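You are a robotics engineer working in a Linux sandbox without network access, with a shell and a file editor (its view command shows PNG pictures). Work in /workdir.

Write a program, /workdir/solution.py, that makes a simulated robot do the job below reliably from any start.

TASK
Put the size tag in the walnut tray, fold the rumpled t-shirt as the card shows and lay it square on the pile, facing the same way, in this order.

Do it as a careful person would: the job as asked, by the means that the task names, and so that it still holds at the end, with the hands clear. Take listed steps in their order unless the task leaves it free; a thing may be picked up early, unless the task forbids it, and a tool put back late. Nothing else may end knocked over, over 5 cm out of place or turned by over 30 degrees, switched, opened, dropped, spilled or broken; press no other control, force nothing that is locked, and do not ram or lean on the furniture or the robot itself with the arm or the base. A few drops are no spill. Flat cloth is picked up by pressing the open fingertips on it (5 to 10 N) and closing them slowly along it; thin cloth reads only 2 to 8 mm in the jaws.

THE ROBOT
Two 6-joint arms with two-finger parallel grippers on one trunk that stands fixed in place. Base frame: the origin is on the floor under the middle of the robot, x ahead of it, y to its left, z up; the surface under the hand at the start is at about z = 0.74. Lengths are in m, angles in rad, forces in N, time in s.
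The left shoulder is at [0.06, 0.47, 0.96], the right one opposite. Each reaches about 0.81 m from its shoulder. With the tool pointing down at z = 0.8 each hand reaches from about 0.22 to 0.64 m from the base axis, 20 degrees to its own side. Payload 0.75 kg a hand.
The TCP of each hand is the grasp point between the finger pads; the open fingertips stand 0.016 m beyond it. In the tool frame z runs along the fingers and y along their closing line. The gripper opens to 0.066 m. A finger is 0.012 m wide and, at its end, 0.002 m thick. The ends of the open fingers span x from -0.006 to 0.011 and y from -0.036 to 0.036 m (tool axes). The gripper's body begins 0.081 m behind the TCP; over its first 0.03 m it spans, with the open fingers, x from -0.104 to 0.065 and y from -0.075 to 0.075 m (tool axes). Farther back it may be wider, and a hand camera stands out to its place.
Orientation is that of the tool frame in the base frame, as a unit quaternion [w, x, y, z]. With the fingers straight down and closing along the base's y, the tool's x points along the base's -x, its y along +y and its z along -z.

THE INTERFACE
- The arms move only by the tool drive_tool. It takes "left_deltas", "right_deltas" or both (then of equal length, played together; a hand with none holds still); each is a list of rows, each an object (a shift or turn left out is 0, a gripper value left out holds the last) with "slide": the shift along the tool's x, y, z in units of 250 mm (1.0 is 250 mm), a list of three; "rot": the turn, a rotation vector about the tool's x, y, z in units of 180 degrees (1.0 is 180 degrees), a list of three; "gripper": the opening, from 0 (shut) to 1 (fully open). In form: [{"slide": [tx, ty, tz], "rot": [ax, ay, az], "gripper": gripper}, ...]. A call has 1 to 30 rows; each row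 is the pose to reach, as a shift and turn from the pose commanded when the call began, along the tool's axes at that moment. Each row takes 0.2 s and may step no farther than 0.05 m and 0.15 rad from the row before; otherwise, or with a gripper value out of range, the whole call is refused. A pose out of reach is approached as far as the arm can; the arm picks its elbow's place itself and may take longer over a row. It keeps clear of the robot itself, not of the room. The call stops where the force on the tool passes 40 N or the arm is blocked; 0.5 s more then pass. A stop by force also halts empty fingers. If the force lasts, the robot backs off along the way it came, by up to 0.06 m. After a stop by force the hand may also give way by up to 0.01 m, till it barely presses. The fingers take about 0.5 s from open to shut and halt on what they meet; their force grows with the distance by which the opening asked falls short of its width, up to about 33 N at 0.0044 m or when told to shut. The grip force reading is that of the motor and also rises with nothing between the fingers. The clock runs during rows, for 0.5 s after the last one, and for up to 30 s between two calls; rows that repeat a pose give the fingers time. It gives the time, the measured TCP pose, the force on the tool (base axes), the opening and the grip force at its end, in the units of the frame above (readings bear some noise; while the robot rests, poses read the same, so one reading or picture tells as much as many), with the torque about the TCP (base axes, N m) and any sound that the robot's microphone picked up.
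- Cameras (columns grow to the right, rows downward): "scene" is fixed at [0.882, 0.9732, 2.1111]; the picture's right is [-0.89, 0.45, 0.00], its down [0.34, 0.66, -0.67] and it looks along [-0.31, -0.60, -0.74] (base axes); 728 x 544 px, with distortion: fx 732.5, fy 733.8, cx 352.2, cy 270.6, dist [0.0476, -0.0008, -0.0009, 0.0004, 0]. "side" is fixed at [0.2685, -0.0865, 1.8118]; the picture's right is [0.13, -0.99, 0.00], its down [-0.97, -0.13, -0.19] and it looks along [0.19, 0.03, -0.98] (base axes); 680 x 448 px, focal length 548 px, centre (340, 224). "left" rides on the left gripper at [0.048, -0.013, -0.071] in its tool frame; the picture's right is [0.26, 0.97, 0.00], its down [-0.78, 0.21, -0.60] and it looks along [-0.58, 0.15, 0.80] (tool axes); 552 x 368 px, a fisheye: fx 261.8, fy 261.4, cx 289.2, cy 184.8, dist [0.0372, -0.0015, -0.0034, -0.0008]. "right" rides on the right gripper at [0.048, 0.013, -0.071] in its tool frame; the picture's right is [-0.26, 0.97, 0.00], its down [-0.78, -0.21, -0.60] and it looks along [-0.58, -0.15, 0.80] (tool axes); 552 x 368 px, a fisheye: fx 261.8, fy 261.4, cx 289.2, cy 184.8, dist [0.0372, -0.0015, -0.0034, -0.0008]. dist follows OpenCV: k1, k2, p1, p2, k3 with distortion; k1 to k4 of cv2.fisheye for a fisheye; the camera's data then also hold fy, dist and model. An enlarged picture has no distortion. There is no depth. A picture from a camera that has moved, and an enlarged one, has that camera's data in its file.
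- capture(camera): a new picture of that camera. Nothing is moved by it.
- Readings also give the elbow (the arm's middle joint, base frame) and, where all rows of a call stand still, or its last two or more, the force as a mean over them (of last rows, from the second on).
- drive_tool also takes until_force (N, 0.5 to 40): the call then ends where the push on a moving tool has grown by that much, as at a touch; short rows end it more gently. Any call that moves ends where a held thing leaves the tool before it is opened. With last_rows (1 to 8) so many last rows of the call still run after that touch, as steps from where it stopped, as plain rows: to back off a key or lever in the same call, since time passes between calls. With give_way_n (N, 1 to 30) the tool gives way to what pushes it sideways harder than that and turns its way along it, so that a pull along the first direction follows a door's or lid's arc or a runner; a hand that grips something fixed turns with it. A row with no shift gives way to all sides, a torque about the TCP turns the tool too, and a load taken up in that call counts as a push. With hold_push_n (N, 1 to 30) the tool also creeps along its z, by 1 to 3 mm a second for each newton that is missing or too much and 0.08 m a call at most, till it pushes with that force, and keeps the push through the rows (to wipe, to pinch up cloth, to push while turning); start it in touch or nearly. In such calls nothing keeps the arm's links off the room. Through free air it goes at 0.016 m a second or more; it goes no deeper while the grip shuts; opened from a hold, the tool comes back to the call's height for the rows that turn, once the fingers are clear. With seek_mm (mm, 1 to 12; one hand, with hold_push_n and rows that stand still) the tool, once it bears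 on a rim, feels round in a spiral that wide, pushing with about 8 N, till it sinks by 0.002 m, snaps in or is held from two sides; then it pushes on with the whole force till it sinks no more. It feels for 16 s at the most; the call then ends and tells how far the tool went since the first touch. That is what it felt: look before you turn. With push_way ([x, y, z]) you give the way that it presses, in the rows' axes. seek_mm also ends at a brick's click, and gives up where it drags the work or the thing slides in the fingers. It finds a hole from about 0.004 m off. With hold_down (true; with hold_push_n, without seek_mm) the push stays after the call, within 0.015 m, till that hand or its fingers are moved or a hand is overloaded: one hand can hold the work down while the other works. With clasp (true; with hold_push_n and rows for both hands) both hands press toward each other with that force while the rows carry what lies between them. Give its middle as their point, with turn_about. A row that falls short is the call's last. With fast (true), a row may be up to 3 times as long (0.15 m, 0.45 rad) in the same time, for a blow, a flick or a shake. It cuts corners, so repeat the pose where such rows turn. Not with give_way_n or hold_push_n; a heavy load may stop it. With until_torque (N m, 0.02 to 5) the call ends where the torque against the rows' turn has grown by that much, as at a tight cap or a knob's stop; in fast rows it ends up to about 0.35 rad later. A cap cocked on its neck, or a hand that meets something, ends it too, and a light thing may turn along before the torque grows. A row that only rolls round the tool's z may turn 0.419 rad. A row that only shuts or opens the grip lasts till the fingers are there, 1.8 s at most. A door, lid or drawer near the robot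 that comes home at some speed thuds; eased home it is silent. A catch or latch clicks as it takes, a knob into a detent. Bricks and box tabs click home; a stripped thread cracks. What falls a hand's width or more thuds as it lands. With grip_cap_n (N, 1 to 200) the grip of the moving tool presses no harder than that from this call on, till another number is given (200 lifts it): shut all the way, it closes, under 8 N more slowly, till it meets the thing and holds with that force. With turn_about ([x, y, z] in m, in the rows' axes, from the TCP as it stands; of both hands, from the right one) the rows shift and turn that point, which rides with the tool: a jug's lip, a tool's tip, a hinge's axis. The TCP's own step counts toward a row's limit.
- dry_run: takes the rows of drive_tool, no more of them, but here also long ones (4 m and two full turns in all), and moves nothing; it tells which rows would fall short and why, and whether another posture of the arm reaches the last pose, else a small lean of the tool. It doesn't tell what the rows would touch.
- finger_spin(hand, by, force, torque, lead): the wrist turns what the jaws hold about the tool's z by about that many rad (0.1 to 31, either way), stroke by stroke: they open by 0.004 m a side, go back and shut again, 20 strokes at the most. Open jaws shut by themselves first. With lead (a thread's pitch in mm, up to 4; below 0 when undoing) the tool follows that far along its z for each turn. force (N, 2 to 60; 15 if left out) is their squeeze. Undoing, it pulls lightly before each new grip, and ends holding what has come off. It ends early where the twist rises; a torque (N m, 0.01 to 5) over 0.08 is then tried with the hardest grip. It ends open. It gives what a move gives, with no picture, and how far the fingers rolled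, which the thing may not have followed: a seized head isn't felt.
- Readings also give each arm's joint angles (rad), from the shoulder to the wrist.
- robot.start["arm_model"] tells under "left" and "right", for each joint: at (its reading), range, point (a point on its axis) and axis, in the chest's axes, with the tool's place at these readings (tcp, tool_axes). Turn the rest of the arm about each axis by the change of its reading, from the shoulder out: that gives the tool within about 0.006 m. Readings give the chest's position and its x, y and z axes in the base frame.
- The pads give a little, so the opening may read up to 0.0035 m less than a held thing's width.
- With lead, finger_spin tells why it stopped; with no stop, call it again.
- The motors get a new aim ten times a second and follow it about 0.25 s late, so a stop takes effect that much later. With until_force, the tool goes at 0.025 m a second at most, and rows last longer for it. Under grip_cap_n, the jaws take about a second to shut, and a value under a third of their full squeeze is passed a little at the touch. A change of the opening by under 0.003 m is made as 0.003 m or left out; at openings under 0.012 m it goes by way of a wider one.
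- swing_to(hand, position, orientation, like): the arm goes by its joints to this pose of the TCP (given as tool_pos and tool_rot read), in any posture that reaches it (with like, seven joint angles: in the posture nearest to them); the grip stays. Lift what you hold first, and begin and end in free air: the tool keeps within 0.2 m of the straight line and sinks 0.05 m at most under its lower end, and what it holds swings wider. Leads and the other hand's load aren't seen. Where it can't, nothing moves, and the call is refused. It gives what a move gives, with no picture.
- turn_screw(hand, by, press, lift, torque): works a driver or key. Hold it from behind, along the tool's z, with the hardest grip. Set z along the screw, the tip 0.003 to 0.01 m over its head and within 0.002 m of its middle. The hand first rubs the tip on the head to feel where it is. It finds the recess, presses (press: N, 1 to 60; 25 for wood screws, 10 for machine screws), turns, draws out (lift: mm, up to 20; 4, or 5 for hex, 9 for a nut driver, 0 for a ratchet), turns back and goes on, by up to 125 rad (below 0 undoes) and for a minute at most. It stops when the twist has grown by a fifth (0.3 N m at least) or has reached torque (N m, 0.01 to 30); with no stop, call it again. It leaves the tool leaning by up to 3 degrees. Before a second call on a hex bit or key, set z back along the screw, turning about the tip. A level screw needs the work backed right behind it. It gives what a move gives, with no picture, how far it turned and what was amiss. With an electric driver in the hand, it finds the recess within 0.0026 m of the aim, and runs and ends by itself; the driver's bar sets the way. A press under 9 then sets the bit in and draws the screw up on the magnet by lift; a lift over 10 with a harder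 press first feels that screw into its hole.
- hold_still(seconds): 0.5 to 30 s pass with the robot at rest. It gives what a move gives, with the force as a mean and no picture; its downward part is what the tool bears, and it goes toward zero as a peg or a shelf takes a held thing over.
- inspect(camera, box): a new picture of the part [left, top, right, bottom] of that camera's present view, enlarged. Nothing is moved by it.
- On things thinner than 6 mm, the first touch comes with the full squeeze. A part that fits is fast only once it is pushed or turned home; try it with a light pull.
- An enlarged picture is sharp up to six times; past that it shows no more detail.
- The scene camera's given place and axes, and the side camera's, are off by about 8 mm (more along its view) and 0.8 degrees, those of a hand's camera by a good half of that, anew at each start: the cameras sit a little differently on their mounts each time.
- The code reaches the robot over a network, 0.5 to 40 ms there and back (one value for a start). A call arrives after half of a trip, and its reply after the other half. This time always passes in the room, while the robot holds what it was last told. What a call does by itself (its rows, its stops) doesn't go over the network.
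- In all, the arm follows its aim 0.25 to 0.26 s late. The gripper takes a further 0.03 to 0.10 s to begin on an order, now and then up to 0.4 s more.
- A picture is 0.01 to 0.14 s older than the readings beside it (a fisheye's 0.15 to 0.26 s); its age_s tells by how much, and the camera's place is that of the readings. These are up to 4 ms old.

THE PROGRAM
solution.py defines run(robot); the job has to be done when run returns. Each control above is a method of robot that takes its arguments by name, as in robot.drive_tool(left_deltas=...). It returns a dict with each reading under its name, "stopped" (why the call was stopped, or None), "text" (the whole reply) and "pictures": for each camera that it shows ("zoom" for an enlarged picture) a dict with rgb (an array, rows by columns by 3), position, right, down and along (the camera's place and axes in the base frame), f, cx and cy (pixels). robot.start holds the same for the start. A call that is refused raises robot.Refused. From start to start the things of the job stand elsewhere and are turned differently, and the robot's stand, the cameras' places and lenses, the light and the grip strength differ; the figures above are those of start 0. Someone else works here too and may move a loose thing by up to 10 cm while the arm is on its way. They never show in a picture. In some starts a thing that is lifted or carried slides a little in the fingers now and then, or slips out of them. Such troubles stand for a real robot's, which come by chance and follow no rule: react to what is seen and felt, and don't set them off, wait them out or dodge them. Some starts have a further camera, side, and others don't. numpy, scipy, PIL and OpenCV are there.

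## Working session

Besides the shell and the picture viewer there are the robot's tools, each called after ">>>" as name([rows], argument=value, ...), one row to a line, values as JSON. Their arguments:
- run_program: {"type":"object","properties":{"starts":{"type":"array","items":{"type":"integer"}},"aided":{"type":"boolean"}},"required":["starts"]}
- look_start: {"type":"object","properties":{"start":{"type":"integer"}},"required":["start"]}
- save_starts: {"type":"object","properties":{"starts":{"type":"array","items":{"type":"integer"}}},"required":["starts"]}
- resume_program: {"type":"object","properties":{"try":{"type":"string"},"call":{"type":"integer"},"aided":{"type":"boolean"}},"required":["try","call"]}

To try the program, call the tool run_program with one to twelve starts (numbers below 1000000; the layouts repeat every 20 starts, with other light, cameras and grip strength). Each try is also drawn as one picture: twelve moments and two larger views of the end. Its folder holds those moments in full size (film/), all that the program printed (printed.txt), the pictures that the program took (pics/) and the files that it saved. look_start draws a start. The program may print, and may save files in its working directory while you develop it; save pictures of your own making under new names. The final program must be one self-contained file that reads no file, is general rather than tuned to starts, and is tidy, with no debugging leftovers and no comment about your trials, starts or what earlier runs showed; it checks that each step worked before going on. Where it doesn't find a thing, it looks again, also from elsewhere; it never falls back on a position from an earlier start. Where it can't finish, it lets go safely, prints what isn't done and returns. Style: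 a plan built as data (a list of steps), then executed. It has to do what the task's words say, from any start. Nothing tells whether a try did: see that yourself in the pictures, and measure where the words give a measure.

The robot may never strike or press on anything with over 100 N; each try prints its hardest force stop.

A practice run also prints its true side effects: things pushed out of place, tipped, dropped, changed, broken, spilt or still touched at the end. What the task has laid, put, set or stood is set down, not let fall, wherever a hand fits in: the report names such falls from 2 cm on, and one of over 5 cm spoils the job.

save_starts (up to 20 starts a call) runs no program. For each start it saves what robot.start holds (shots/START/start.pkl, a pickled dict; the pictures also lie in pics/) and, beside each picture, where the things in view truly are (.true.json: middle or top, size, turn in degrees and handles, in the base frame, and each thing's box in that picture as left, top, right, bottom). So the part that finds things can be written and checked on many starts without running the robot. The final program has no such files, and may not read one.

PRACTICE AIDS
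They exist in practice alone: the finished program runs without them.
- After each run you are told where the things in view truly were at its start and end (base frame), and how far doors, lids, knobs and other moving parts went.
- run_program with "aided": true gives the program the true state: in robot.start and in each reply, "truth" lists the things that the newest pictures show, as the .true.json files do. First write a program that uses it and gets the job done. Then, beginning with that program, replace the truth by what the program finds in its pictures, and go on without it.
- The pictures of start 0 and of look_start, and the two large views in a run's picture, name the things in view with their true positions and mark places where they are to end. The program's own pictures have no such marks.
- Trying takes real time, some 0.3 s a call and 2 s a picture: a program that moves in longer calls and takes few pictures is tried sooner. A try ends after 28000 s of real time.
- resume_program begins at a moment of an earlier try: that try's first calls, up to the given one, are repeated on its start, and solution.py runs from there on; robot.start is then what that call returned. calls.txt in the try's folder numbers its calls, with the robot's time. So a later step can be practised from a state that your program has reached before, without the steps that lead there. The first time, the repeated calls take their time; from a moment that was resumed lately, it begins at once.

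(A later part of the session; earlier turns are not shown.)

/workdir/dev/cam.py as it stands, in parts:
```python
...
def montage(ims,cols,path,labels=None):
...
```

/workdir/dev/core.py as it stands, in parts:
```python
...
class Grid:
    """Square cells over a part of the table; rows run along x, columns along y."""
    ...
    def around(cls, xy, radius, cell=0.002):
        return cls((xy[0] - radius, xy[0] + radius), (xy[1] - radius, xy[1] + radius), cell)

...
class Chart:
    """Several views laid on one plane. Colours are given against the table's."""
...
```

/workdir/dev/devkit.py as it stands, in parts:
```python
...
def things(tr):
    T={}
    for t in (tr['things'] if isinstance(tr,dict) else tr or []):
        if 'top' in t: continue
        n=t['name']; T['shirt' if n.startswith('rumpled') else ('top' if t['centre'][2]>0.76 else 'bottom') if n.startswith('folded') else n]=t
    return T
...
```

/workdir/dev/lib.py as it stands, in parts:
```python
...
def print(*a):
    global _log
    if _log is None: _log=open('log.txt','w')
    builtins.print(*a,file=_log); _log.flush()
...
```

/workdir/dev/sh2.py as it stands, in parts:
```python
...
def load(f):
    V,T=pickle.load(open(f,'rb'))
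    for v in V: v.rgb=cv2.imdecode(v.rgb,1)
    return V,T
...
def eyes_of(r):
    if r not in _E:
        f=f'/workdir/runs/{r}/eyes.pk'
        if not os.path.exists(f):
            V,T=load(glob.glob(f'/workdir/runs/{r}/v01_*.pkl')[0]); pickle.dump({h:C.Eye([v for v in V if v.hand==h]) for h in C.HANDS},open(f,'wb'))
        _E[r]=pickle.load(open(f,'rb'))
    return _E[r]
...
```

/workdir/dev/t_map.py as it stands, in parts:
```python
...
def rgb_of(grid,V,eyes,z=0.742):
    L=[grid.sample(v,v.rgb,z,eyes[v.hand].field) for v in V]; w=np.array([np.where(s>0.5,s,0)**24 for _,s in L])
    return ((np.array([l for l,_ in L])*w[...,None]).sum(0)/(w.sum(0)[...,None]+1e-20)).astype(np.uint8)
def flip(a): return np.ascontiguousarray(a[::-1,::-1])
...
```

```bash
cd /workdir/dev; cat devkit.py; cat ../solution.py; cat ed.py; python3 - <<'E'
import glob,json,devkit,numpy as np
for k in range(20):
    T={}
    for f in glob.glob(f'/workdir/shots/{k}/pics/*.true.json'): T.update(devkit.things(json.load(open(f))))
    if 'top' in T: print(k,T['top']['centre'][:2],T['top']['yaw']+90,'d bottom',np.round(np.subtract(T['bottom']['centre'],T['top']['centre'])[:2],3) if 'bottom' in T else None,T['bottom']['yaw']-T['top']['yaw'] if 'bottom' in T else None)
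print(T['top'])
E
```

```text
import os, builtins, pickle, time, numpy as np
import core as C
from core import *
np.set_printoptions(precision=4,suppress=True,linewidth=220)
_log=None
def log(*a):
    global _log
    if _log is None: _log=open('log.txt','w')
    builtins.print(*a,file=_log); _log.flush()
def startno(): return int(os.getcwd().split('start')[-1].split('_')[0])
def things(tr):
    T={}
    for t in (tr['things'] if isinstance(tr,dict) else tr or []):
        if 'top' in t: continue
        n=t['name']; T['shirt' if n.startswith('rumpled') else ('top' if t['centre'][2]>0.76 else 'bottom') if n.startswith('folded') else n]=t
    return T
class Spy:
    """wraps the robot: keeps the newest truth and logs stops"""
    def __init__(s,r): s.r=r; s.start=r.start; s.Refused=r.Refused; s.T=things(r.start.get('truth'))
    def __getattr__(s,n):
        f=getattr(s.r,n)
        def g(**k):
            o=f(**k); s.T.update(things(o.get('truth')))
            if o.get('stopped'): log('  STOPPED',n,o['clock'],o['stopped'])
            if n=='drive_tool':
                extra=[l for l in o['text'].split('\n') if l and not l.startswith(('left_','right_','chest','clock','left joints','right joints','stopped','stops so far','truth'))]
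                if extra: log('  note',o['clock'],str(extra)[:300])
            return o
        return g
def save(name,obj): pickle.dump(obj,open(name+'.pkl','wb'))
def guarded(f):
    def run(robot):
        import traceback
        T0=time.time()
        try: f(Spy(robot))
        except Exception: log('CRASH',traceback.format_exc()); builtins.print('CRASH')
        log('real',round(time.time()-T0))
    return run
C.TRACE=log
LOOK=[(0.33,0.16,1.09,-1.65,-0.2),(0.45,0.15,1.09,-1.55,0.2)]
def perp(d): return vec(-d[1],d[0])
class X:
    """experiment bench"""
    def __init__(s,r):
        s.r=r; s.b=Body(r); s.n=0; s.y0=0.0
    def survey(s):
        b=s.b; V=[]
        for row in SURVEY:
            b.move({h:[mirrored(h,*row)] for h in HANDS},grip=1,rest=1); V+=[b.view(h) for h in HANDS]
        s.eyes={h:Eye([v for v in V if v.hand==h]) for h in HANDS}
        P=calibrate(V,{h:s.eyes[h].field for h in HANDS}); save('cal',(V,dict(s.r.T),P)); s.V=V
        g=Grid((0.12,0.95),(-0.72,0.6),0.003); ch=Chart(g,V,s.eyes,0.742); s.pile=find_pile(ch); b.room['pile']=(s.pile,0.785)
        s.brink=find_brink(ch); s.edge=s.brink.world(1,0)[0]; s.card=c=find_card(ch); log('edge',s.edge,'t',b.state['clock'],c and (c.middle,c.angle,c.size))
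        if c:
            for h in (0.05,0.12,0.19,0.265): b.room[f'card{h}']=(Box(c.world(0.28*(h-0.05),0),c.angle,(0.2-0.56*(h-0.05),max(c.size[1],0.43))),TABLE+h)
    def cloth(s,V,z=0.744,foot=False):
        g=Grid((0.14,0.82),(s.y0-0.4,s.y0+0.4)); ch=Chart(g,V,s.eyes,z)
        return g,g.blobs(g.opened((ch.footprint if foot else ch.cloth)&(s.pile.distance(g.xy)>0.008),0.002))[0]
    def look(s,name,poses=LOOK,z=0.744):
        b=s.b; V=[]; rows=poses if b.aim('left')[0]+b.aim('right')[0]<0.8 else poses[::-1]
        for row in rows:
            if not b.move({h:[mirrored(h,*row,s.y0)] for h in HANDS},grip=1,rest=1): b.move({h:[mirrored(h,*row,s.y0)] for h in HANDS},grip=1,rest=1)
            if b.unsure: log('realign',{h:b.pose(h)-b.aim(h) for h in HANDS}); b.realign(); log('   after',{h:b.pose(h)-b.aim(h) for h in HANDS})
            V+=[b.view(h) for h in HANDS]
        s.n+=1; t=s.r.T.get('shirt'); save(f'look{s.n}_{name}',(V,dict(s.r.T))); s.V=V
        if t: log('==',name,'t',b.state['clock'],'own',t['own_corners'],'neck',t['neck'],'open',t['lies_open'],'top',t['top_z'])
        s.g,s.m=s.cloth(V,z); s.o=s.g.outline(s.m)
    def marks(s):
        t=s.r.T['shirt']; oc=np.array(t['own_corners'])[:,:2]; n=np.array(t['neck'][:2]); hem=(oc[0]+oc[1])/2
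        return oc,n,Box(hem,heading(n-hem),(1,1))
    def hang(s,end,angle,w,L,z=TABLE,yaw=None,lean=0.3,drag=0.0,endlean=None,first=None):
        """lifts what both hands hold and lays it down; the hands' line is across angle, they travel along d=way(angle)*sign(L)"""
        b=s.b; d=way(angle)*np.sign(L); L=abs(L); n=way(angle+np.pi/2); W={}
        rows=[(0.9*L+drag,L+0.06),(0.9*L+drag,L-0.01),(0.68*L+drag*0.7,0.62*L+0.01),(0.29*L,0.19*L+0.012),(0.146*L,0.035),(0,0.018)]
        mid=np.mean([b.aim(h)[:2] for h in HANDS],0); top=end-rows[0][0]*d; half=(mid+top)/2; half[0]=max(half[0],0.34)
        a0=heading(b.aim('left')[:2]-b.aim('right')[:2])-np.pi/2; a0=angle+wrap(a0-angle); w0=np.linalg.norm(b.aim('left')[:2]-b.aim('right')[:2])/2
        for h in HANDS:
            k=SIGN[h]; p=b.aim(h); yw=p[3]+angle-a0 if yaw is None else angle-k*yaw; ln=-k*n*lean; be=b.arms[h].bearing(end+k*w*n); yw=be+np.clip(yw-be,-1.1,1.1)
            W[h]=[raised(p,0.83)]
            for f,xy,zz in ((0.5,(mid+half)/2,0.74+0.6*L+0.03),(1,half,z+L+0.06)):
                a=a0+f*(angle-a0); W[h].append(pose_at(xy+k*(w0+f*(w-w0))*way(a+np.pi/2),max(zz,0.84),p[3]+f*(yw-p[3]),p[4:]+f*(lean*-k*way(a+np.pi/2)-p[4:])))
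            W[h]+=[pose_at(end-back*d+k*w*n,z+up,yw,ln-(0 if endlean is None else endlean*d*max(0,1-back/(0.6*L)))) for back,up in rows]
        ok=b.move(W); log('hung',ok,[b.opening(h) for h in HANDS],{h:b.pose(h)-W[h][-1] for h in HANDS})
    def tips(s):
        g,m=s.cloth(s.V,foot=True); return [t for t in find_tips(g,m) if t[2]<1.8]
    def pair_of(s,tips): return max(((l,r) for l in tips for r in tips if l[0][1]-r[0][1]>0.08),key=lambda p:p[0][0][1]-p[1][0][1]-1.5*(p[0][0][0]+p[1][0][0]))
    def pass1(s,xh):
        l,r=s.pair_of(s.tips()); pinch(s.b,{h:(t[0]+0.012*way(t[1]),t[1]) for h,t in zip(HANDS,(l,r))},grip=0.55,over=0.88)
        s.hang(vec(xh,s.y0),0,0.155,-0.41,yaw=0.8); let_go(s.b,HANDS)
    def pass1_horn(s):
        tips=s.tips(); oc,n,F=s.marks(); A=min(tips,key=lambda t:np.linalg.norm(t[0]-oc[1])); H=min(tips,key=lambda t:np.linalg.norm(t[0]-n)); log('A,H',A,H)
        pinch(s.b,{h:(t[0]+0.011*way(t[1]),t[1]) for h,t in zip(HANDS,(H,A))},grip=0.45,over=0.9)
        s.hang(vec(0.6,s.y0+0.05),0,0.17,0.36,yaw=0.6); let_go(s.b,HANDS)
    def side_pass(s):
        oc,n,F=s.marks(); pinch(s.b,{'left':(oc[2]+F.axes.T@[-0.008,-0.014],F.angle-1.3),'right':(oc[1]+F.axes.T@[0.012,-0.012],F.angle-0.8)})
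        s.hang(vec(0.6,s.y0+0.04),0,0.155,0.36,yaw=0.6); let_go(s.b,HANDS)
    def shoulders(s,xh,a):
        b=s.b; oc,n,F=s.marks(); F=Box(n,F.angle,(1,1)); L=F.local(s.g.xy[s.m]); sp={}; back=[]
        for h in HANDS:
            top=L[:,0]>-0.12; ac=min(a,(L[top,1]*SIGN[h]).max()-0.02); al=L[np.abs(L[:,1]-SIGN[h]*ac)<0.003,0].max()-0.015
            sp[h]=(F.world(al,SIGN[h]*ac),F.angle-1.9*SIGN[h]); back.append((al,ac))
        al,ac=np.array(back).T; w=(np.hypot(ac,0.6*al).mean()); log('shoulder',al,ac,w); pinch(b,sp)
        s.hang(vec(xh+0.41+al.mean()*0.8,s.y0),0,w,0.41+al.mean()*0.6,yaw=0.9,lean=0.2,drag=0.025); let_go(b,HANDS)
    def hem_pass(s,xh,away,corners=True,f=0.0925):
        b=s.b; oc,n,F=s.marks(); c=oc[[0,1]] if away else oc[[1,0]]; sp={}
        for h,p,q in zip(HANDS,c,c[::-1]):
            near=s.g.xy[s.m&(np.linalg.norm(s.g.xy-p,axis=2)<0.04)]; u=unit(near.mean(0)-p); sp[h]=(p+0.016*u,heading(u))
        pinch(b,sp,grip=0.45); k=1 if away else -1
        s.hang(vec(xh-0.014*k,s.y0),0,0.142,0.41*k,yaw=0.8,drag=0.015)
        if corners:
            W={h:[np.r_[xh-0.018*k,s.y0+SIGN[h]*(0.103+0.039*np.cos(t)),0.76+0.035*np.sin(t),b.aim(h)[3:]] for t in np.linspace(0,np.pi,5)[1:]] for h in HANDS}
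            b.move(W,step=0.025); log('corners',{h:b.pose(h)-W[h][-1] for h in HANDS})
        let_go(b,HANDS,0.4)
    def frame(s):
        oc,n,F=s.marks(); L=F.local(s.o); F=Box(F.world(np.percentile(L[np.abs(L[:,1])<0.06,0],15),0),F.angle,(1,1)); return F
    def arc(s,h,to,height,z=0.764,n=6):
        a=s.b.aim(h); p=s.b.pose(h)[:2]
        return [pose_at(p+(to-p)*(1-np.cos(t))/2,0.757+(z-0.757)*t/np.pi+height*np.sin(t),a[3],a[4:]) for t in np.linspace(0,np.pi,n+1)[1:]]
    def sleeve_spot(s,F,k,where):
        L=F.local(s.o)*[1,k]; up=L[L[:,0]>0.2]
        if where=='tip': return up[np.argmax(up[:,1]+0.3*up[:,0])]+[-0.008,-0.016]
        return vec(where,L[np.abs(L[:,0]-where)<0.004,1].max()-0.014)
    def park(s,h): s.b.move({h:[mirrored(h,0.42,0.26,0.93,-0.8,0.1,s.y0)]})
    def sleeves(s,where,f=0.0925):
        b=s.b; F=s.frame()
        for h in HANDS:
            k=SIGN[F.axes[1,1]>0 and h or HANDS[h=='left']]; p=s.sleeve_spot(F,k,where); log('sleeve',h,p)
            pinch(b,{h:(F.world(p[0],k*p[1]),F.angle-0.3*k)},grip=0.45); y=2*f+0.012-(p[1]-0.015)
            W={h:s.arc(h,F.world(p[0],k*y),0.35*(p[1]-y))}; b.move(W,step=0.035); log('laid',b.pose(h)-W[h][-1],b.opening(h)); let_go(b,[h],0.4); s.park(h)
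    def side(s,F,h,f=0.0925):
        b=s.b; k=SIGN[h]; o=HANDS[h=='left']; L=F.local(s.o)*[1,k]; corner=L[np.argmax(L[:,1]-L[:,0])]
        P={o:corner+[0.02,-0.011],h:s.sleeve_spot(F,k,0.3)}; log('side',h,P)
        pinch(b,{n:(F.world(p[0],k*p[1]),F.angle) for n,p in P.items()},grip=0.42); W={}
        for n,p in P.items():
            y=2*f+0.012-(p[1]-0.014); W[n]=s.arc(n,F.world(p[0],k*y),max(0.035,0.35*(p[1]-y)))
        b.move(W,step=0.035); log('laid',{n:b.pose(n)-W[n][-1] for n in W},[b.opening(n) for n in W]); let_go(b,HANDS,0.4)
    def strip(s):
        oc,n,F=s.marks(); B=Box(s.g.xy[s.m].mean(0),F.angle,(0.4,0.185)).fitted(s.o); return B
    def hem(s,total=0.212,sweep=0.015):
        b=s.b; B=s.strip(); L=B.local(s.o); lo=-B.size[0]/2; hi=L[:,0].max(); log('strip',B.middle,np.degrees(B.angle),B.size,hi-lo)
        k=np.sign(B.axes[1,1]); w=0.068
        for inset in (0.014,0.022,0.03,0.04):
            sp={h:(B.world(lo+inset,k*SIGN[h]*w),B.angle+np.pi/2) for h in HANDS}
            if pinch_poses(b,sp,TABLE,0.45): break
        pinch(b,sp,grip=0.45); end=2*(hi-total)-lo-0.014-(inset+0.015)
        W={h:s.arc(h,B.world(end,k*SIGN[h]*w),0.115,0.772,8) for h in HANDS}
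        b.move(W,step=0.04); log('laid',inset,{n:b.pose(n)-W[n][-1] for n in W},[b.opening(n) for n in W])
        b.set_grip(HANDS,0.3); b.move({h:[shifted(b.aim(h),np.r_[sweep*B.axes[0],0.004])] for h in HANDS}); let_go(b,HANDS,0.3)
    def packet(s):
        oc,n,F=s.marks(); c=s.g.xy[s.m].mean(0); B=Box(c,heading(n-c),(0.21,0.185)).fitted(s.o); log('packet',B.middle,np.degrees(B.angle),B.size,np.ptp(B.local(s.o),axis=0)); return B
    def turn(s,end,angle,sign,swap=False,inset=0.008,grip=0.55):
        b=s.b; B=s.packet(); w=B.size[1]/2-0.02; P=[B.world(-B.size[0]/2+inset,k*w) for k in (1,-1)]
        P.sort(key=lambda p:p[0] if swap else -p[1]); pinch(b,{h:(p,B.angle+np.pi/2) for h,p in zip(HANDS,P)},grip=grip,over=0.87)
        s.hang(np.array(end),angle,w+0.002,0.21*sign,drag=0.025,endlean=0.45,lean=0.4); let_go(b,HANDS,0.4)
    def single(s,mode):
        b=s.b; B=s.packet(); t=s.r.T['top']; c=np.array(t['centre'][:2]); Q=Box(c,np.radians(t['yaw_deg'] if 'yaw_deg' in t else np.degrees(s.pile.angle)-90)+np.pi/2,(0.229,0.189)); Q=Box(c,s.pile.angle,(0.229,0.189)); h='right'; b.room.pop('pile')
        b.move({'left':[mirrored('left',0.4,0.3,1.05,-1.2,0.2)]})
        if mode=='lift':
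            pinch(b,{h:(B.world(-B.size[0]/2+0.008,0),B.angle+np.pi/2)},grip=0.55); a=b.aim(h); yw=a[3]+wrap(Q.angle-B.angle)
            W=[raised(a,0.85),pose_at(B.middle,1.03,a[3])]+[pose_at(Q.world(al,0),0.782+up,yw) for al,up in ((0.1,0.26),(0.1,0.2),(0.05,0.14),(-0.045,0.052),(-0.075,0.035),(-0.105,0.02))]
        else:
            loc=vec(0,-1) if mode=='side' else vec(1,-1); p=loc*(B.size/2-0.012); pinch(b,{h:(B.world(*p),B.angle+(0 if mode=='side' else 0.8))},grip=0.55); a=b.aim(h); yw=a[3]+wrap(Q.angle-B.angle); e=Q.world(*p); u=unit(e-a[:2])
            W=[pose_at(a[:2]+0.03*u,0.82,a[3],a[4:]),pose_at(a[:2]+0.07*u,0.845,a[3],a[4:]),pose_at(e-0.06*u,0.845,yw),pose_at(e,0.802,yw)]
        b.move({h:W},step=0.035); let_go(b,[h],0.4); V=[]
        for d in ((-0.1,0.02,0.0),(0.0,-0.05,1.2)):
            b.move({h:[pose_at(c+d[:2],1.06,d[2])]},grip=1,rest=1); V.append(b.view(h))
        s.n+=1; save(f'pile{s.n}_{mode}',(V,dict(s.r.T)))
    def pile_truth(s,name):
        b=s.b; c=np.array(s.r.T['top']['centre'][:2]); b.move({'right':[pose_at(c+[-0.08,-0.03],1.02,0.3)]},grip=1,rest=1); v=b.view('right'); s.n+=1; save(f'pile{s.n}_{name}',([v],dict(s.r.T)))
        T=s.r.T; log(name,b.state['clock'],{k:(T[k]['centre'],turned(T[k])) for k in ('top','bottom','size tag')}); return Box(T['bottom']['centre'][:2],np.radians(turned(T['bottom']))+np.pi/2,(0.222,0.185))
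    def push(s,B,side,shift,spin=0.0,lean=0.3,z=0.009):
        b=s.b; h='right'; nrm=-vec(*side)@B.axes; depth=np.abs(side)@B.size/2; u=unit(shift); c=B.middle-u*depth/(u@nrm); face=heading(nrm); ln=lean*nrm
        if abs(wrap(face-b.arms[h].bearing(c)))>2.5: face=wrap(face+np.pi); ln=ln*0
        tips=lambda p,zz,f=0: pose_at(p-0.016*ln,TABLE+0.016+zz,face+f*spin,ln)
        b.move({h:[tips(c-0.04*nrm,0.1),tips(c-0.035*nrm,0.03),tips(c-0.03*nrm,z)]},grip=1); err=b.aim(h)[:3]-b.pose(h)[:3]; log(' err',err)
        rot=lambda f: turn(UP*spin*f)[:2,:2]
        W=[shifted(tips(B.middle+f*np.array(shift)+rot(f)@(c-0.006*nrm-B.middle),z,f),err*[0,0,1]) for f in np.linspace(0,1,5)]
        b.move({h:W},step=0.025); log(' pushed to',B.middle+shift,np.degrees(B.angle+spin)-90,b.pose(h)-b.aim(h),b.state['right_force'])
        a=b.aim(h); b.move({h:[shifted(a,-0.025*nrm),raised(shifted(a,-0.03*nrm),0.88)]})
    def press_drag(s,xy,z,shift,depth):
        b=s.b; h='right'; P=pinch_poses(b,{h:(xy,1.57)},z,1); b.move({h:[raised(P[h],0.88)]},grip=1); press_down(b,P,1); a=shifted(b.aim(h),-depth*UP)
        b.nudge({h:a}); log(' force',b.state['right_force']); b.move({h:[shifted(a,shift)]},step=0.02); log(' dragged',shift,b.pose(h)-b.aim(h),b.state['right_force']); b.move({h:[raised(b.aim(h),0.9)]})
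def turned(t): return [v for k,v in t.items() if 'deg' in k or 'turn' in k or 'yaw' in k][0]
import sys; sys.path.insert(0,'/workdir/dev')
import numpy as np, core as C
from bench import bench, S, log
def setup(k):
    old=C.Scene.tag_in
    def tag_in(s,views,xy=None,radius=0.12):
        tag=old(s,views,xy,radius); t=S.r.T.get('size tag')
        if t and (xy is None or np.linalg.norm(xy-t['centre'][:2])<radius) and (tag is None or np.linalg.norm(tag.middle-t['centre'][:2])>0.022):
            log('SUBSTITUTE',tag,t['centre'],t['yaw']); tag=C.Box(t['centre'][:2],np.radians(t['yaw']),C.TAG_SIZE)
        return tag
    C.Scene.tag_in=tag_in
def run(robot): bench(robot,setup)
import glob
def path(f): return glob.glob(f'/workdir/dev/parts/{f}*')[0] if f[0].isdigit() else f
def sub(f,a,b):
    f=path(f); s=open(f).read(); assert s.count(a)>=1,(f,a); open(f,'w').write(s.replace(a,b,1))
def between(f,a,b,new):
    f=path(f); s=open(f).read(); i=s.index(a); j=s.index(b,i+1) if b else len(s); open(f,'w').write(s[:i]+new+s[j:])
0 [0.501, -0.411] 24.0 d bottom [0.007 0.007] -2.0
1 [0.452, -0.287] -5.0 d bottom [ 0.01  -0.002] -3.0
2 [0.421, -0.307] 31.0 d bottom [0.006 0.005] -2.0
3 [0.409, -0.263] -23.0 d bottom [0.01  0.004] -2.0
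4 [0.568, -0.344] -5.0 d bottom [ 0.009 -0.002] -3.0
5 [0.45, -0.436] -19.0 d bottom [0.01  0.002] -3.0
6 [0.387, -0.363] -6.0 d bottom [ 0.01  -0.003] -3.0
7 [0.509, -0.4] 27.0 d bottom [0.006 0.004] -3.0
8 [0.525, -0.356] -1.0 d bottom [0.011 0.002] -3.0
9 [0.546, -0.409] -20.0 d bottom [0.009 0.003] -3.0
11 [0.391, -0.344] -27.0 d bottom [0.009 0.004] -3.0
12 [0.459, -0.321] 10.0 d bottom [0.011 0.012] -2.0
13 [0.419, -0.367] 18.0 d bottom [0.009 0.01 ] -2.0
14 [0.485, -0.272] -3.0 d bottom [0.01 0.  ] -3.0
15 [0.41, -0.284] -25.0 d bottom [0.009 0.004] -3.0
16 [0.404, -0.533] 3.0 d bottom [0.011 0.006] -2.0
17 [0.493, -0.462] -13.0 d bottom [ 0.009 -0.001] -3.0
18 [0.477, -0.421] -30.0 d bottom [0.009 0.003] -3.0
19 [0.514, -0.405] -2.0 d bottom [0.01  0.001] -3.0
{'name': 'folded green t-shirt', 'centre': [0.514, -0.405, 0.771], 'size': [0.189, 0.229, 0.021], 'yaw': -92.0, 'tilt': 0, 'foot_top_z': [0.761, 0.782], 'box': [-16, 38, 41, 138]}
```

```bash
cd /workdir/dev; python3 dig.py 023 survey,pass,stow,clear,tray 100 102 103 104 105 106 109 114 115 116 117 118 | cut -c1-900
```

```text
023_start100 
 survey@0 s1.83 s1.82 survey .195 .6 .827 -.017 .4 .2 .43 .496 -.413 23.6 .209 .181 .368 .249 16.7 .126 .125 .474 -.418 -60.0 OK 
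 pass@17 spot .49 . 90.0 s1.62 hover .474 -.416 -60.0 v01_survey T .476 -.416 .791 -61.0 took right .039 -.001 -.001 -.002 .000 .006 .016 put right .039 .001 .002 .005 .005 .009 .010 2.4 .8 9.2 s0.72 s0.72 tag .494 .008 -90.0 v02_pass T .492 .008 .749 90.0 OK 
 stow@65 s0.82 hover .49 .01 -90.0 v02_pass T .492 .008 .749 90.0 took left .039 .001 -.002 -.002 -.001 .002 -.008 put left .039 .000 -.002 .001 -.006 .001 -.013 .3 1.1 4.2 tray .369 .249 16.4 v03_stow T .37 .249 .751 -74.0 .368 .248 .754 107.0 s1.36 s1.36 tag .366 .249 -72.0 v03_stow T .368 .248 .754 107.0 OK 
 clear@86 took tray .004 -.002 -.001 -.002 .001 .004 -.015 put tray .004 .002 -.008 -.002 -.015 .018 -.018 2.7 -5.4 10.8 tray .383 .387 15.0 v04_clear T .385 .386 .751 -75.0 .382 .385 .754 105.0 OK 
 tray@333 tray .383 .387 15.1 v15_tray T .385 .386 .751 -75.0 .382 .385 .754 105.0 s1.51 took tray .004 .000 -.003 -.002 .002 .010 -.012 put tray .004 -.001 .002 -.002 .004 .002 -.009 -3.9 4.3 1.6 tray .366 .256 15.1 v16_tray T .368 .255 .751 -75.0 .366 .253 .754 105.0 OK
023_start102 
 survey@0 s1.81 s1.82 survey .198 .6 .792 .086 4.8 .2 .431 .421 -.303 30.9 .209 .179 .430 .407 74.5 .128 .127 .4 -.312 -54.0 OK 
 pass@17 spot .28 -.08 .0 s1.64 hover .402 -.312 -54.0 v01_survey T .398 -.316 .791 -54.0 took right .039 -.000 .001 -.001 .004 .001 .014 put right .039 .001 -.000 .001 -.008 .004 .006 -.4 .7 5.5 s1.14 s1.14 tag .282 -.08 .0 v02_pass T .279 -.082 .749 -1.0 OK 
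 stow@62 s0.8 hover .282 -.078 .0 v02_pass T .279 -.082 .749 -1.0 took left .039 .001 -.000 -.002 -.000 .009 -.002 put left .039 .000 -.002 -.001 .002 .003 -.013 -.2 .4 6.3 tray .433 .415 74.2 v03_stow T .44 .408 .751 -107.0 .436 .405 .754 -16.0 s0.95 s0.95 tag .428 .411 -15.0 v03_stow T .436 .405 .754 -16.0 OK 
 clear@87 OK 
 tray@282 tray .433 .415 74.3 v14_tray T .44 .408 .751 -107.0 .436 .405 .754 -16.0 OK
023_start103 
 survey@0 s1.82 s1.81 survey .195 .6 .752 -.138 -21.9 .2 .427 .402 -.267 -23.8 .209 .176 .355 .357 -57.9 .129 .126 .382 -.257 72.0 OK 
 pass@17 spot .28 -.11 60.0 s1.7 hover .384 -.255 72.0 v01_survey T .389 -.249 .791 -108.0 took right .039 -.000 . -.003 .002 .010 .012 put right .039 .001 .001 .002 -.002 .007 .006 .4 .0 9.6 s0.76 s0.76 tag .28 -.112 60.0 v02_pass T .285 -.106 .749 -120.0 OK 
 stow@59 s0.58 hover .282 -.11 57.0 v02_pass T .285 -.106 .749 -120.0 took left .039 .003 -.002 .000 .007 .004 -.003 put left .039 .001 .001 .000 -.009 .006 -.019 .9 -1.1 10.8 tray .355 .358 -57.7 v03_stow T .353 .361 .751 -57.0 .351 .362 .754 -56.0 s0.55 SUBSTITUTE None .351 .362 .754 -56.0 tag .351 .362 -56.0 v03_stow T .351 .362 .754 -56.0 OK 
 clear@84 took tray .004 -.000 -.002 -.001 .005 .002 -.014 put tray .004 -.004 -.008 -.001 -.004 .004 -.014 -6.7 -1.4 8.8 tray .372 .412 -58.5 v04_clear T .369 .415 .751 -57.0 .368 .417 .754 -58.0 OK 
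 tray@338 tray .372 .412 -58.4 v17_tray T .369 .415 .751 -57.0 .368 .417 .754 -58.0 s0.55 SUBSTITUTE None .368 .417 .754 -58.0 took tray .004 -.002 .001 -.002 .001 -.014 .002 put tray .004 .003 .005 -.002 .008 -.013 .004 5.8 .4 3.2 tray .356 .36 -58.4 v18_tray T .354 .363 .751 -57.0 .353 .365 .754 -58.0 OK
023_start104 
 survey@0 s1.78 s1.73 survey .297 .6 .880 .183 10.1 .2 .607 .563 -.341 -5.9 .209 .179 .492 .338 53.3 .128 .128 .539 -.336 -90.0 OK 
 pass@16 spot .37 -.04 .0 s1.61 hover .545 -.334 -90.0 v01_survey T .543 -.336 .791 -91.0 took right .039 -.001 .001 -.002 -.002 .002 .009 put right .039 .001 -.001 .000 .003 .003 .002 -2.3 -2.1 4.0 s1.1 s1.1 tag .37 -.04 .0 v02_pass T .373 -.042 .749 -179.0 OK 
 stow@59 s0.55 SUBSTITUTE None .373 -.042 .749 -179.0 hover .373 -.042 -179.0 v02_pass T .373 -.042 .749 -179.0 took left .039 .000 -.002 .002 -.003 .001 -.009 put left .039 .001 -.003 .004 -.002 .002 -.013 -5.0 .5 15.0 tray .493 .339 53.1 v03_stow T .498 .335 .751 -127.0 .494 .332 .754 143.0 s1.0 s1.0 tag .490 .338 -39.0 v03_stow T .494 .332 .754 143.0 OK 
 clear@82 took tray .004 -.001 -.002 -.000 -.004 .001 -.015 put tray .004 .000 -.013 -.001 -.017 .009 -.025 4.6 -5.7 10.2 tray .494 .392 51.5 v04_clear T .499 .389 .751 -128.0 .496 .386 .754 141.0 OK 
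 tray@336 tray .494 .392 51.5 v22_tray T .499 .389 .751 -128.0 .496 .386 .754 141.0 s1.0 took tray .004 -.002 -.001 -.001 -.004 -.009 -.010 put tray .004 -.001 .007 -.001 .003 -.004 -.005 -4.7 3.8 7.0 tray .493 .345 50.9 v23_tray T .498 .341 .751 -129.0 .495 .34 .754 141.0 OK
023_start105 
 survey@0 s1.53 s1.53 survey .195 .474 .796 -.183 5.4 .2 .432 .446 -.431 -19.5 .207 .177 .332 .188 -29.1 .129 .127 .426 -.42 78.0 OK 
 pass@17 s1.55 s1.55 tag .428 -.42 75.0 v02_pass T .429 -.423 .791 -105.0 OK 
 stow@47 s1.37 hover .424 -.432 75.0 v02_pass T .429 -.423 .791 -105.0 took right .039 .000 .001 -.002 .002 .007 .006 put right .039 .002 .001 .004 -.000 .011 -.003 -3.6 -8.9 7.4 tray .332 .183 -29.6 v03_stow T .337 .179 .751 -120.0 .34 .191 .754 -119.0 s0.73 s0.73 tag .338 .198 60.0 v03_stow T .34 .191 .754 -119.0 OK 
 clear@75 took tray .004 .000 -.002 -.002 -.004 .011 -.017 put tray .004 .002 -.01 -.003 -.018 .016 -.025 1.3 -5.0 11.0 tray .379 .393 -30.0 v04_clear T .387 .39 .751 -120.0 .392 .401 .754 -120.0 OK 
 tray@301 tray .380 .394 -30.1 v16_tray T .387 .39 .751 -120.0 .392 .401 .754 -120.0 s0.71 took tray .004 .000 -.002 -.001 -.007 .006 -.014 put tray .004 -.001 .004 -.000 -.002 -.003 -.011 -2.9 4.5 3.1 tray .331 .192 -29.7 v17_tray T .336 .188 .751 -120.0 .341 .199 .754 -119.0 OK
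023_start106 
 survey@0 s1.88 s1.85 survey .177 .6 .767 -.065 9.5 .2 .43 .379 -.361 -6.8 .208 .177 .406 .282 -88.6 .126 .127 .357 -.356 -90.0 OK 
 pass@17 spot .28 .11 30.0 s1.62 hover .357 -.358 -90.0 v01_survey T .363 -.355 .791 -92.0 took right .039 -. .003 -.001 -.002 .007 .015 put right .039 .003 .001 .003 -.000 .006 .005 1.0 .2 3.7 s0.57 s0.58 SUBSTITUTE .298 -.014 -87.0 .284 .111 .749 -151.0 tag .284 .111 -151.0 v02_pass T .284 .111 .749 -151.0 OK 
 stow@63 s0.78 hover .282 .109 30.0 v02_pass T .284 .111 .749 -151.0 took left .039 -.000 -.000 -.000 .003 .010 -.011 put left .039 .001 -.003 .002 -.001 .006 -.013 -.2 .3 6.1 tray .407 .281 -89.4 v03_stow T .411 .28 .751 -89.0 .411 .278 .754 -180.0 s0.56 s0.56 tag .404 .292 -3.0 v03_stow T .411 .278 .754 -180.0 OK 
 clear@88 took tray .004 -.001 -.000 -.001 -.001 .004 -.012 put tray .004 -.000 -.011 -.001 .001 .008 -.021 4.1 -5.6 8.7 tray .407 .372 -89.7 v04_clear T .411 .37 .751 -89.0 .411 .367 .754 -180.0 OK 
 tray@333 tray .407 .371 -89.9 v15_tray T .411 .37 .751 -89.0 .411 .367 .754 -180.0 s0.97 took tray .004 .001 -.002 -.001 .001 .009 -.018 put tray .004 -.003 .003 -.001 .007 .001 -.012 -4.8 2.0 3.3 tray .404 .283 -89.0 v16_tray T .407 .281 .751 -89.0 .407 .279 .754 -179.0 OK
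023_start109 
 survey@0 s1.88 s1.84 survey .297 .6 .968 .010 -3.8 .2 .428 .539 -.407 -20.8 .208 .178 .559 .405 32.7 .128 .116 .519 -.396 75.0 OK 
 pass@17 spot .37 -.04 .0 s1.57 hover .523 -.396 75.0 v01_survey T .524 -.396 .791 -105.0 took right .039 -.001 .002 -.001 .002 .000 .008 put right .039 .001 .002 .002 .004 .006 .009 .3 .1 7.9 s1.09 s1.09 tag .368 -.038 .0 v02_pass T .369 -.038 .749 -180.0 OK 
 stow@58 s0.9 hover .37 -.04 .0 v02_pass T .369 -.038 .749 -180.0 took left .039 .001 -.002 .001 -.000 .007 -.010 put left .039 .000 -.003 .001 .003 .003 -.014 -5.7 -.4 9.4 tray .557 .411 33.8 v03_stow T .558 .412 .751 -56.0 .556 .402 .754 -147.0 s1.43 s1.43 tag .557 .403 33.0 v03_stow T .556 .402 .754 -147.0 OK 
 clear@82 OK 
 tray@286 tray .556 .410 34.0 v21_tray T .558 .412 .751 -56.0 .556 .402 .754 -147.0 OK
023_start114 
 survey@0 s1.82 s1.85 survey .246 .6 .850 -.042 -17.3 .2 .425 .479 -.272 -4.2 .209 .176 .413 .284 69.9 .128 .127 .457 -.269 -87.0 OK 
 pass@16 spot .28 -.08 .0 s1.75 hover .459 -.269 -87.0 v01_survey T .46 -.266 .791 -88.0 took right .039 -.000 .000 -.001 -.001 .004 .013 put right .039 .002 .003 .001 .002 .014 .015 -1.3 -.6 12.1 s1.32 s1.32 tag .282 -.078 .0 v02_pass T .283 -.077 .749 179.0 OK 
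 stow@59 s1.14 hover .286 -.078 .0 v02_pass T .283 -.077 .749 179.0 took left .039 .001 -.001 -.001 -.000 .006 -.005 put left .039 .000 .000 -.001 .001 -.001 -.009 -.9 -.4 5.4 tray .413 .284 69.9 v03_stow T .414 .284 .751 -110.0 .408 .286 .754 159.0 s1.1 s1.1 tag .409 .286 -21.0 v03_stow T .408 .286 .754 159.0 OK 
 clear@84 took tray .004 .000 -.002 -.001 -.002 .005 -.012 put tray .004 -.001 -.008 -.001 -.008 .004 -.018 5.4 -4.8 5.9 tray .412 .392 69.2 v04_clear T .413 .391 .751 -111.0 .407 .393 .754 159.0 OK 
 tray@499 tray .413 .391 69.5 v25_tray T .413 .391 .751 -111.0 .407 .393 .754 159.0 s1.06 took tray .004 -.001 .000 -.001 -.002 -.007 .000 put tray .004 .005 .011 -.001 .015 -.002 .005 -4.6 7.7 14.1 tray .418 .297 70.5 v26_tray T .419 .297 .751 -110.0 .413 .298 .754 160.0 OK
023_start115 
 survey@0 s1.82 s1.8 survey .180 .6 .770 -.031 14.0 .2 .427 .406 -.280 -26.0 .208 .175 .362 .282 61.2 .128 .127 .389 -.27 69.0 OK 
 pass@16 spot .28 -.08 .0 s1.63 hover .391 -.268 69.0 v01_survey T .39 -.269 .791 -110.0 took right .039 -.001 .001 -.002 .005 .002 .011 put right .039 .001 .001 .001 -.010 .009 .009 .2 .3 5.2 s1.07 s1.07 tag .278 -.08 .0 v02_pass T .277 -.081 .749 180.0 OK 
 stow@60 s0.59 hover .276 -.084 .0 v02_pass T .277 -.081 .749 180.0 PRINT Trying to put the size tag in the tray the size tag was missed. tray .362 .283 60.0 v03_stow T .365 .281 .751 -120.0 .212 -.06 .749 -179.0 s0.55 SUBSTITUTE None .212 -.06 .749 -179.0 tag .212 -.06 -179.0 v03_stow T .212 -.06 .749 -179.0 FAIL 
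 pass@80 s1.24 s1.24 tag .22 -.058 .0 v04_pass T .212 -.06 .749 -179.0 OK 
 stow@88 s1.12 hover .218 -.062 3.0 v04_pass T .212 -.06 .749 -179.0 took left .039 .002 .000 -.003 -.004 .013 -.002 put left .039 .001 -.001 -.000 -.001 .015 -.009 -.8 .6 11.6 tray .363 .282 60.4 v05_stow T .365 .28 .751 -120.0 .369 .278 .754 -30.0 s1.4 s1.4 tag .368 .279 -30.0 v05_stow T .369 .278 .754 -30.0 OK 
 clear@116 took tray .004 .001 -.001 . .003 .011 -.007 put tray .004 .002 -.007 -.000 -.013 .014 -.013 4.0 -5.9 3.1 tray .383 .414 59.1 v06_clear T .385 .411 .751 -121.0 .389 .408 .754 -31.0 OK 
 tray@402 tray .383 .413 59.0 v19_tray T .385 .411 .751 -121.0 .389 .408 .754 -31.0 s1.35 took tray .004 .001 -.002 -.000 -.002 .008 -.009 put tray .004 -.002 .002 -.000 .006 .001 -.007 -3.8 1.5 2.4 tray .359 .285 59.1 v20_tray T .361 .283 .751 -121.0 .366 .281 .754 -31.0 OK
023_start116 
 survey@0 s1.76 s1.75 survey .207 .525 .772 -.279 10.5 .2 .419 .407 -.532 2.7 .206 .183 .454 .218 -74.3 .128 .127 .384 -.528 -81.0 OK 
 pass@18 spot .28 -.08 .0 s1.68 hover .386 -.528 -81.0 v01_survey T .379 -.529 .791 -82.0 took right .039 .000 .001 -.002 .001 .012 .001 put right .039 .003 . .002 -.011 .014 .002 -1.5 -2.2 9.9 s1.01 s1.01 tag .282 -.08 .0 v02_pass T .276 -.081 .749 -1.0 OK 
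 stow@65 s0.82 hover .282 -.08 .0 v02_pass T .276 -.081 .749 -1.0 took left .039 .001 -.000 . -.004 .009 -.010 put left .039 .003 -.003 .009 -.001 .015 -.018 -2.6 1.6 19.9 tray .455 .217 -74.5 v03_stow T .451 .214 .751 -74.0 .451 .211 .754 -75.0 s1.07 s1.07 tag .456 .214 -75.0 v03_stow T .451 .211 .754 -75.0 OK 
 clear@89 took tray .004 -.000 -.001 -.002 .003 .003 -.012 put tray .004 .002 -.017 -.002 -.009 .010 -.021 5.3 -3.0 9.2 tray .448 .385 -73.6 v04_clear T .444 .382 .751 -74.0 .444 .378 .754 -75.0 OK 
 tray@290 tray .448 .384 -73.8 v14_tray T .444 .382 .751 -74.0 .444 .378 .754 -75.0 s1.19 took tray .004 .000 -.002 -.002 -.001 .008 -.017 put tray .004 -.002 .003 -.002 .003 .005 -.013 -5.6 4.7 2.4 tray .454 .221 -73.9 v15_tray T .448 .219 .751 -74.0 .449 .216 .754 -75.0 OK
023_start117 
 survey@0 s1.84 s1.82 survey .246 .522 .851 -.055 -4.0 .2 .431 .484 -.464 -14.3 .366 .093 75.2 .131 .127 .465 -.454 81.0 OK 
 pass@18 s1.74 s1.74 tag .467 -.456 81.0 v02_pass T .47 -.451 .791 -99.0 OK 
 stow@46 s1.69 hover .463 -.458 81.0 v02_pass T .47 -.451 .791 -99.0 took right .039 .001 .001 -.002 .001 .005 .008 put right .039 .003 -.000 .002 .002 .008 -.008 -.3 -.3 3.4 tray .359 .091 74.6 v03_stow T .36 .091 .751 -105.0 .365 .095 .754 -105.0 s1.46 s1.46 tag .364 .095 72.0 v03_stow T .365 .095 .754 -105.0 OK 
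 clear@73 took tray .004 .001 -.000 -.002 .002 .004 -.009 put tray .004 .000 -.012 -.003 -.013 .010 -.024 4.8 -4.6 7.6 tray .373 .388 74.3 v04_clear T .372 .388 .751 -105.0 .378 .391 .754 -105.0 OK 
 tray@327 tray .373 .388 74.3 v17_tray T .372 .388 .751 -105.0 .378 .391 .754 -105.0 s1.33 took tray .004 -.000 -.002 -.001 -.000 .006 -.019 put tray .004 -.002 .003 .001 .008 .005 -.010 -3.3 5.0 2.6 tray .359 .097 74.1 v18_tray T .36 .097 .751 -105.0 .366 .1 .754 -105.0 OK
023_start118 
 survey@0 s1.83 s1.86 survey .171 .525 1.016 -.018 .2 .2 .97 .475 -.417 -30.3 .209 .178 .345 .255 78.1 .127 .126 .458 -.403 63.0 OK 
 pass@17 spot .28 .06 .0 s1.66 hover .46 -.405 66.0 v01_survey T .459 -.404 .791 -115.0 took right .039 -.000 -.000 -.001 .004 .007 .007 put right .039 .001 .001 .003 .004 .008 .003 -1.1 -2.1 7.8 s0.93 s0.93 tag .282 .066 .0 v02_pass T .281 .061 .749 179.0 OK 
 stow@60 s1.08 hover .284 .064 .0 v02_pass T .281 .061 .749 179.0 took left .039 .001 -.001 -.000 -.003 .007 -.016 put left .039 -.001 -.002 .001 -.006 .003 -.013 -1.2 .9 12.2 tray .346 .255 78.5 v03_stow T .346 .251 .751 -102.0 .342 .25 .754 167.0 s1.01 s1.01 tag .342 .255 -12.0 v03_stow T .342 .25 .754 167.0 OK 
 clear@85 took tray .004 .000 -.002 -.001 -.002 -.001 -.013 put tray .004 .000 -.010 -.002 -.004 .006 -.018 3.3 -4.7 9.6 tray .380 .383 78.7 v04_clear T .38 .381 .751 -101.0 .377 .38 .754 167.0 OK 
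 tray@624 tray .380 .383 78.6 v29_tray T .38 .381 .751 -101.0 .377 .38 .754 167.0 s1.03 took tray .004 -.001 -.002 -.001 -.005 .002 -.018 put tray .004 -.003 .003 -.001 .001 .005 -.016 -2.6 3.5 2.5 tray .344 .259 79.0 v30_tray T .344 .256 .751 -101.0 .34 .255 .754 168.0 OK
```

```bash
cd /workdir/dev; cat > t_tag2.py <<'E'
from sh2 import *
cases=[(103,'v03_stow'),(106,'v02_pass'),(115,'v03_stow'),(106,'v03_stow'),(100,'v02_pass'),(105,'v03_stow'),(103,'v02_pass'),(104,'v02_pass')]
ims=[];lab=[]
for k,n in cases:
    r=f'023_start{k}'; V,T=load(f'/workdir/runs/{r}/{n}.pkl'); c=np.array(T['size tag']['centre'])
    for v in V:
        g=C.Grid.around(c[:2],0.085,0.0008); ims.append(flip(rgb_of(g,[v],eyes_of(r),c[2]+0.009))); lab.append(f'{k} {n}')
    g=C.Grid.around(c[:2],0.085,0.0008); ch=C.Chart(g,V,eyes_of(r),c[2]+0.009)
    ims.append(flip(np.uint8(np.clip(np.dstack([128-ch.green*600,128-ch.blue*600,128+ch.light*200]),0,255)))); lab.append('')
montage(ims,6,'/workdir/v/a.png',lab)
E
python3 t_tag2.py
```

```text
(no output)
```

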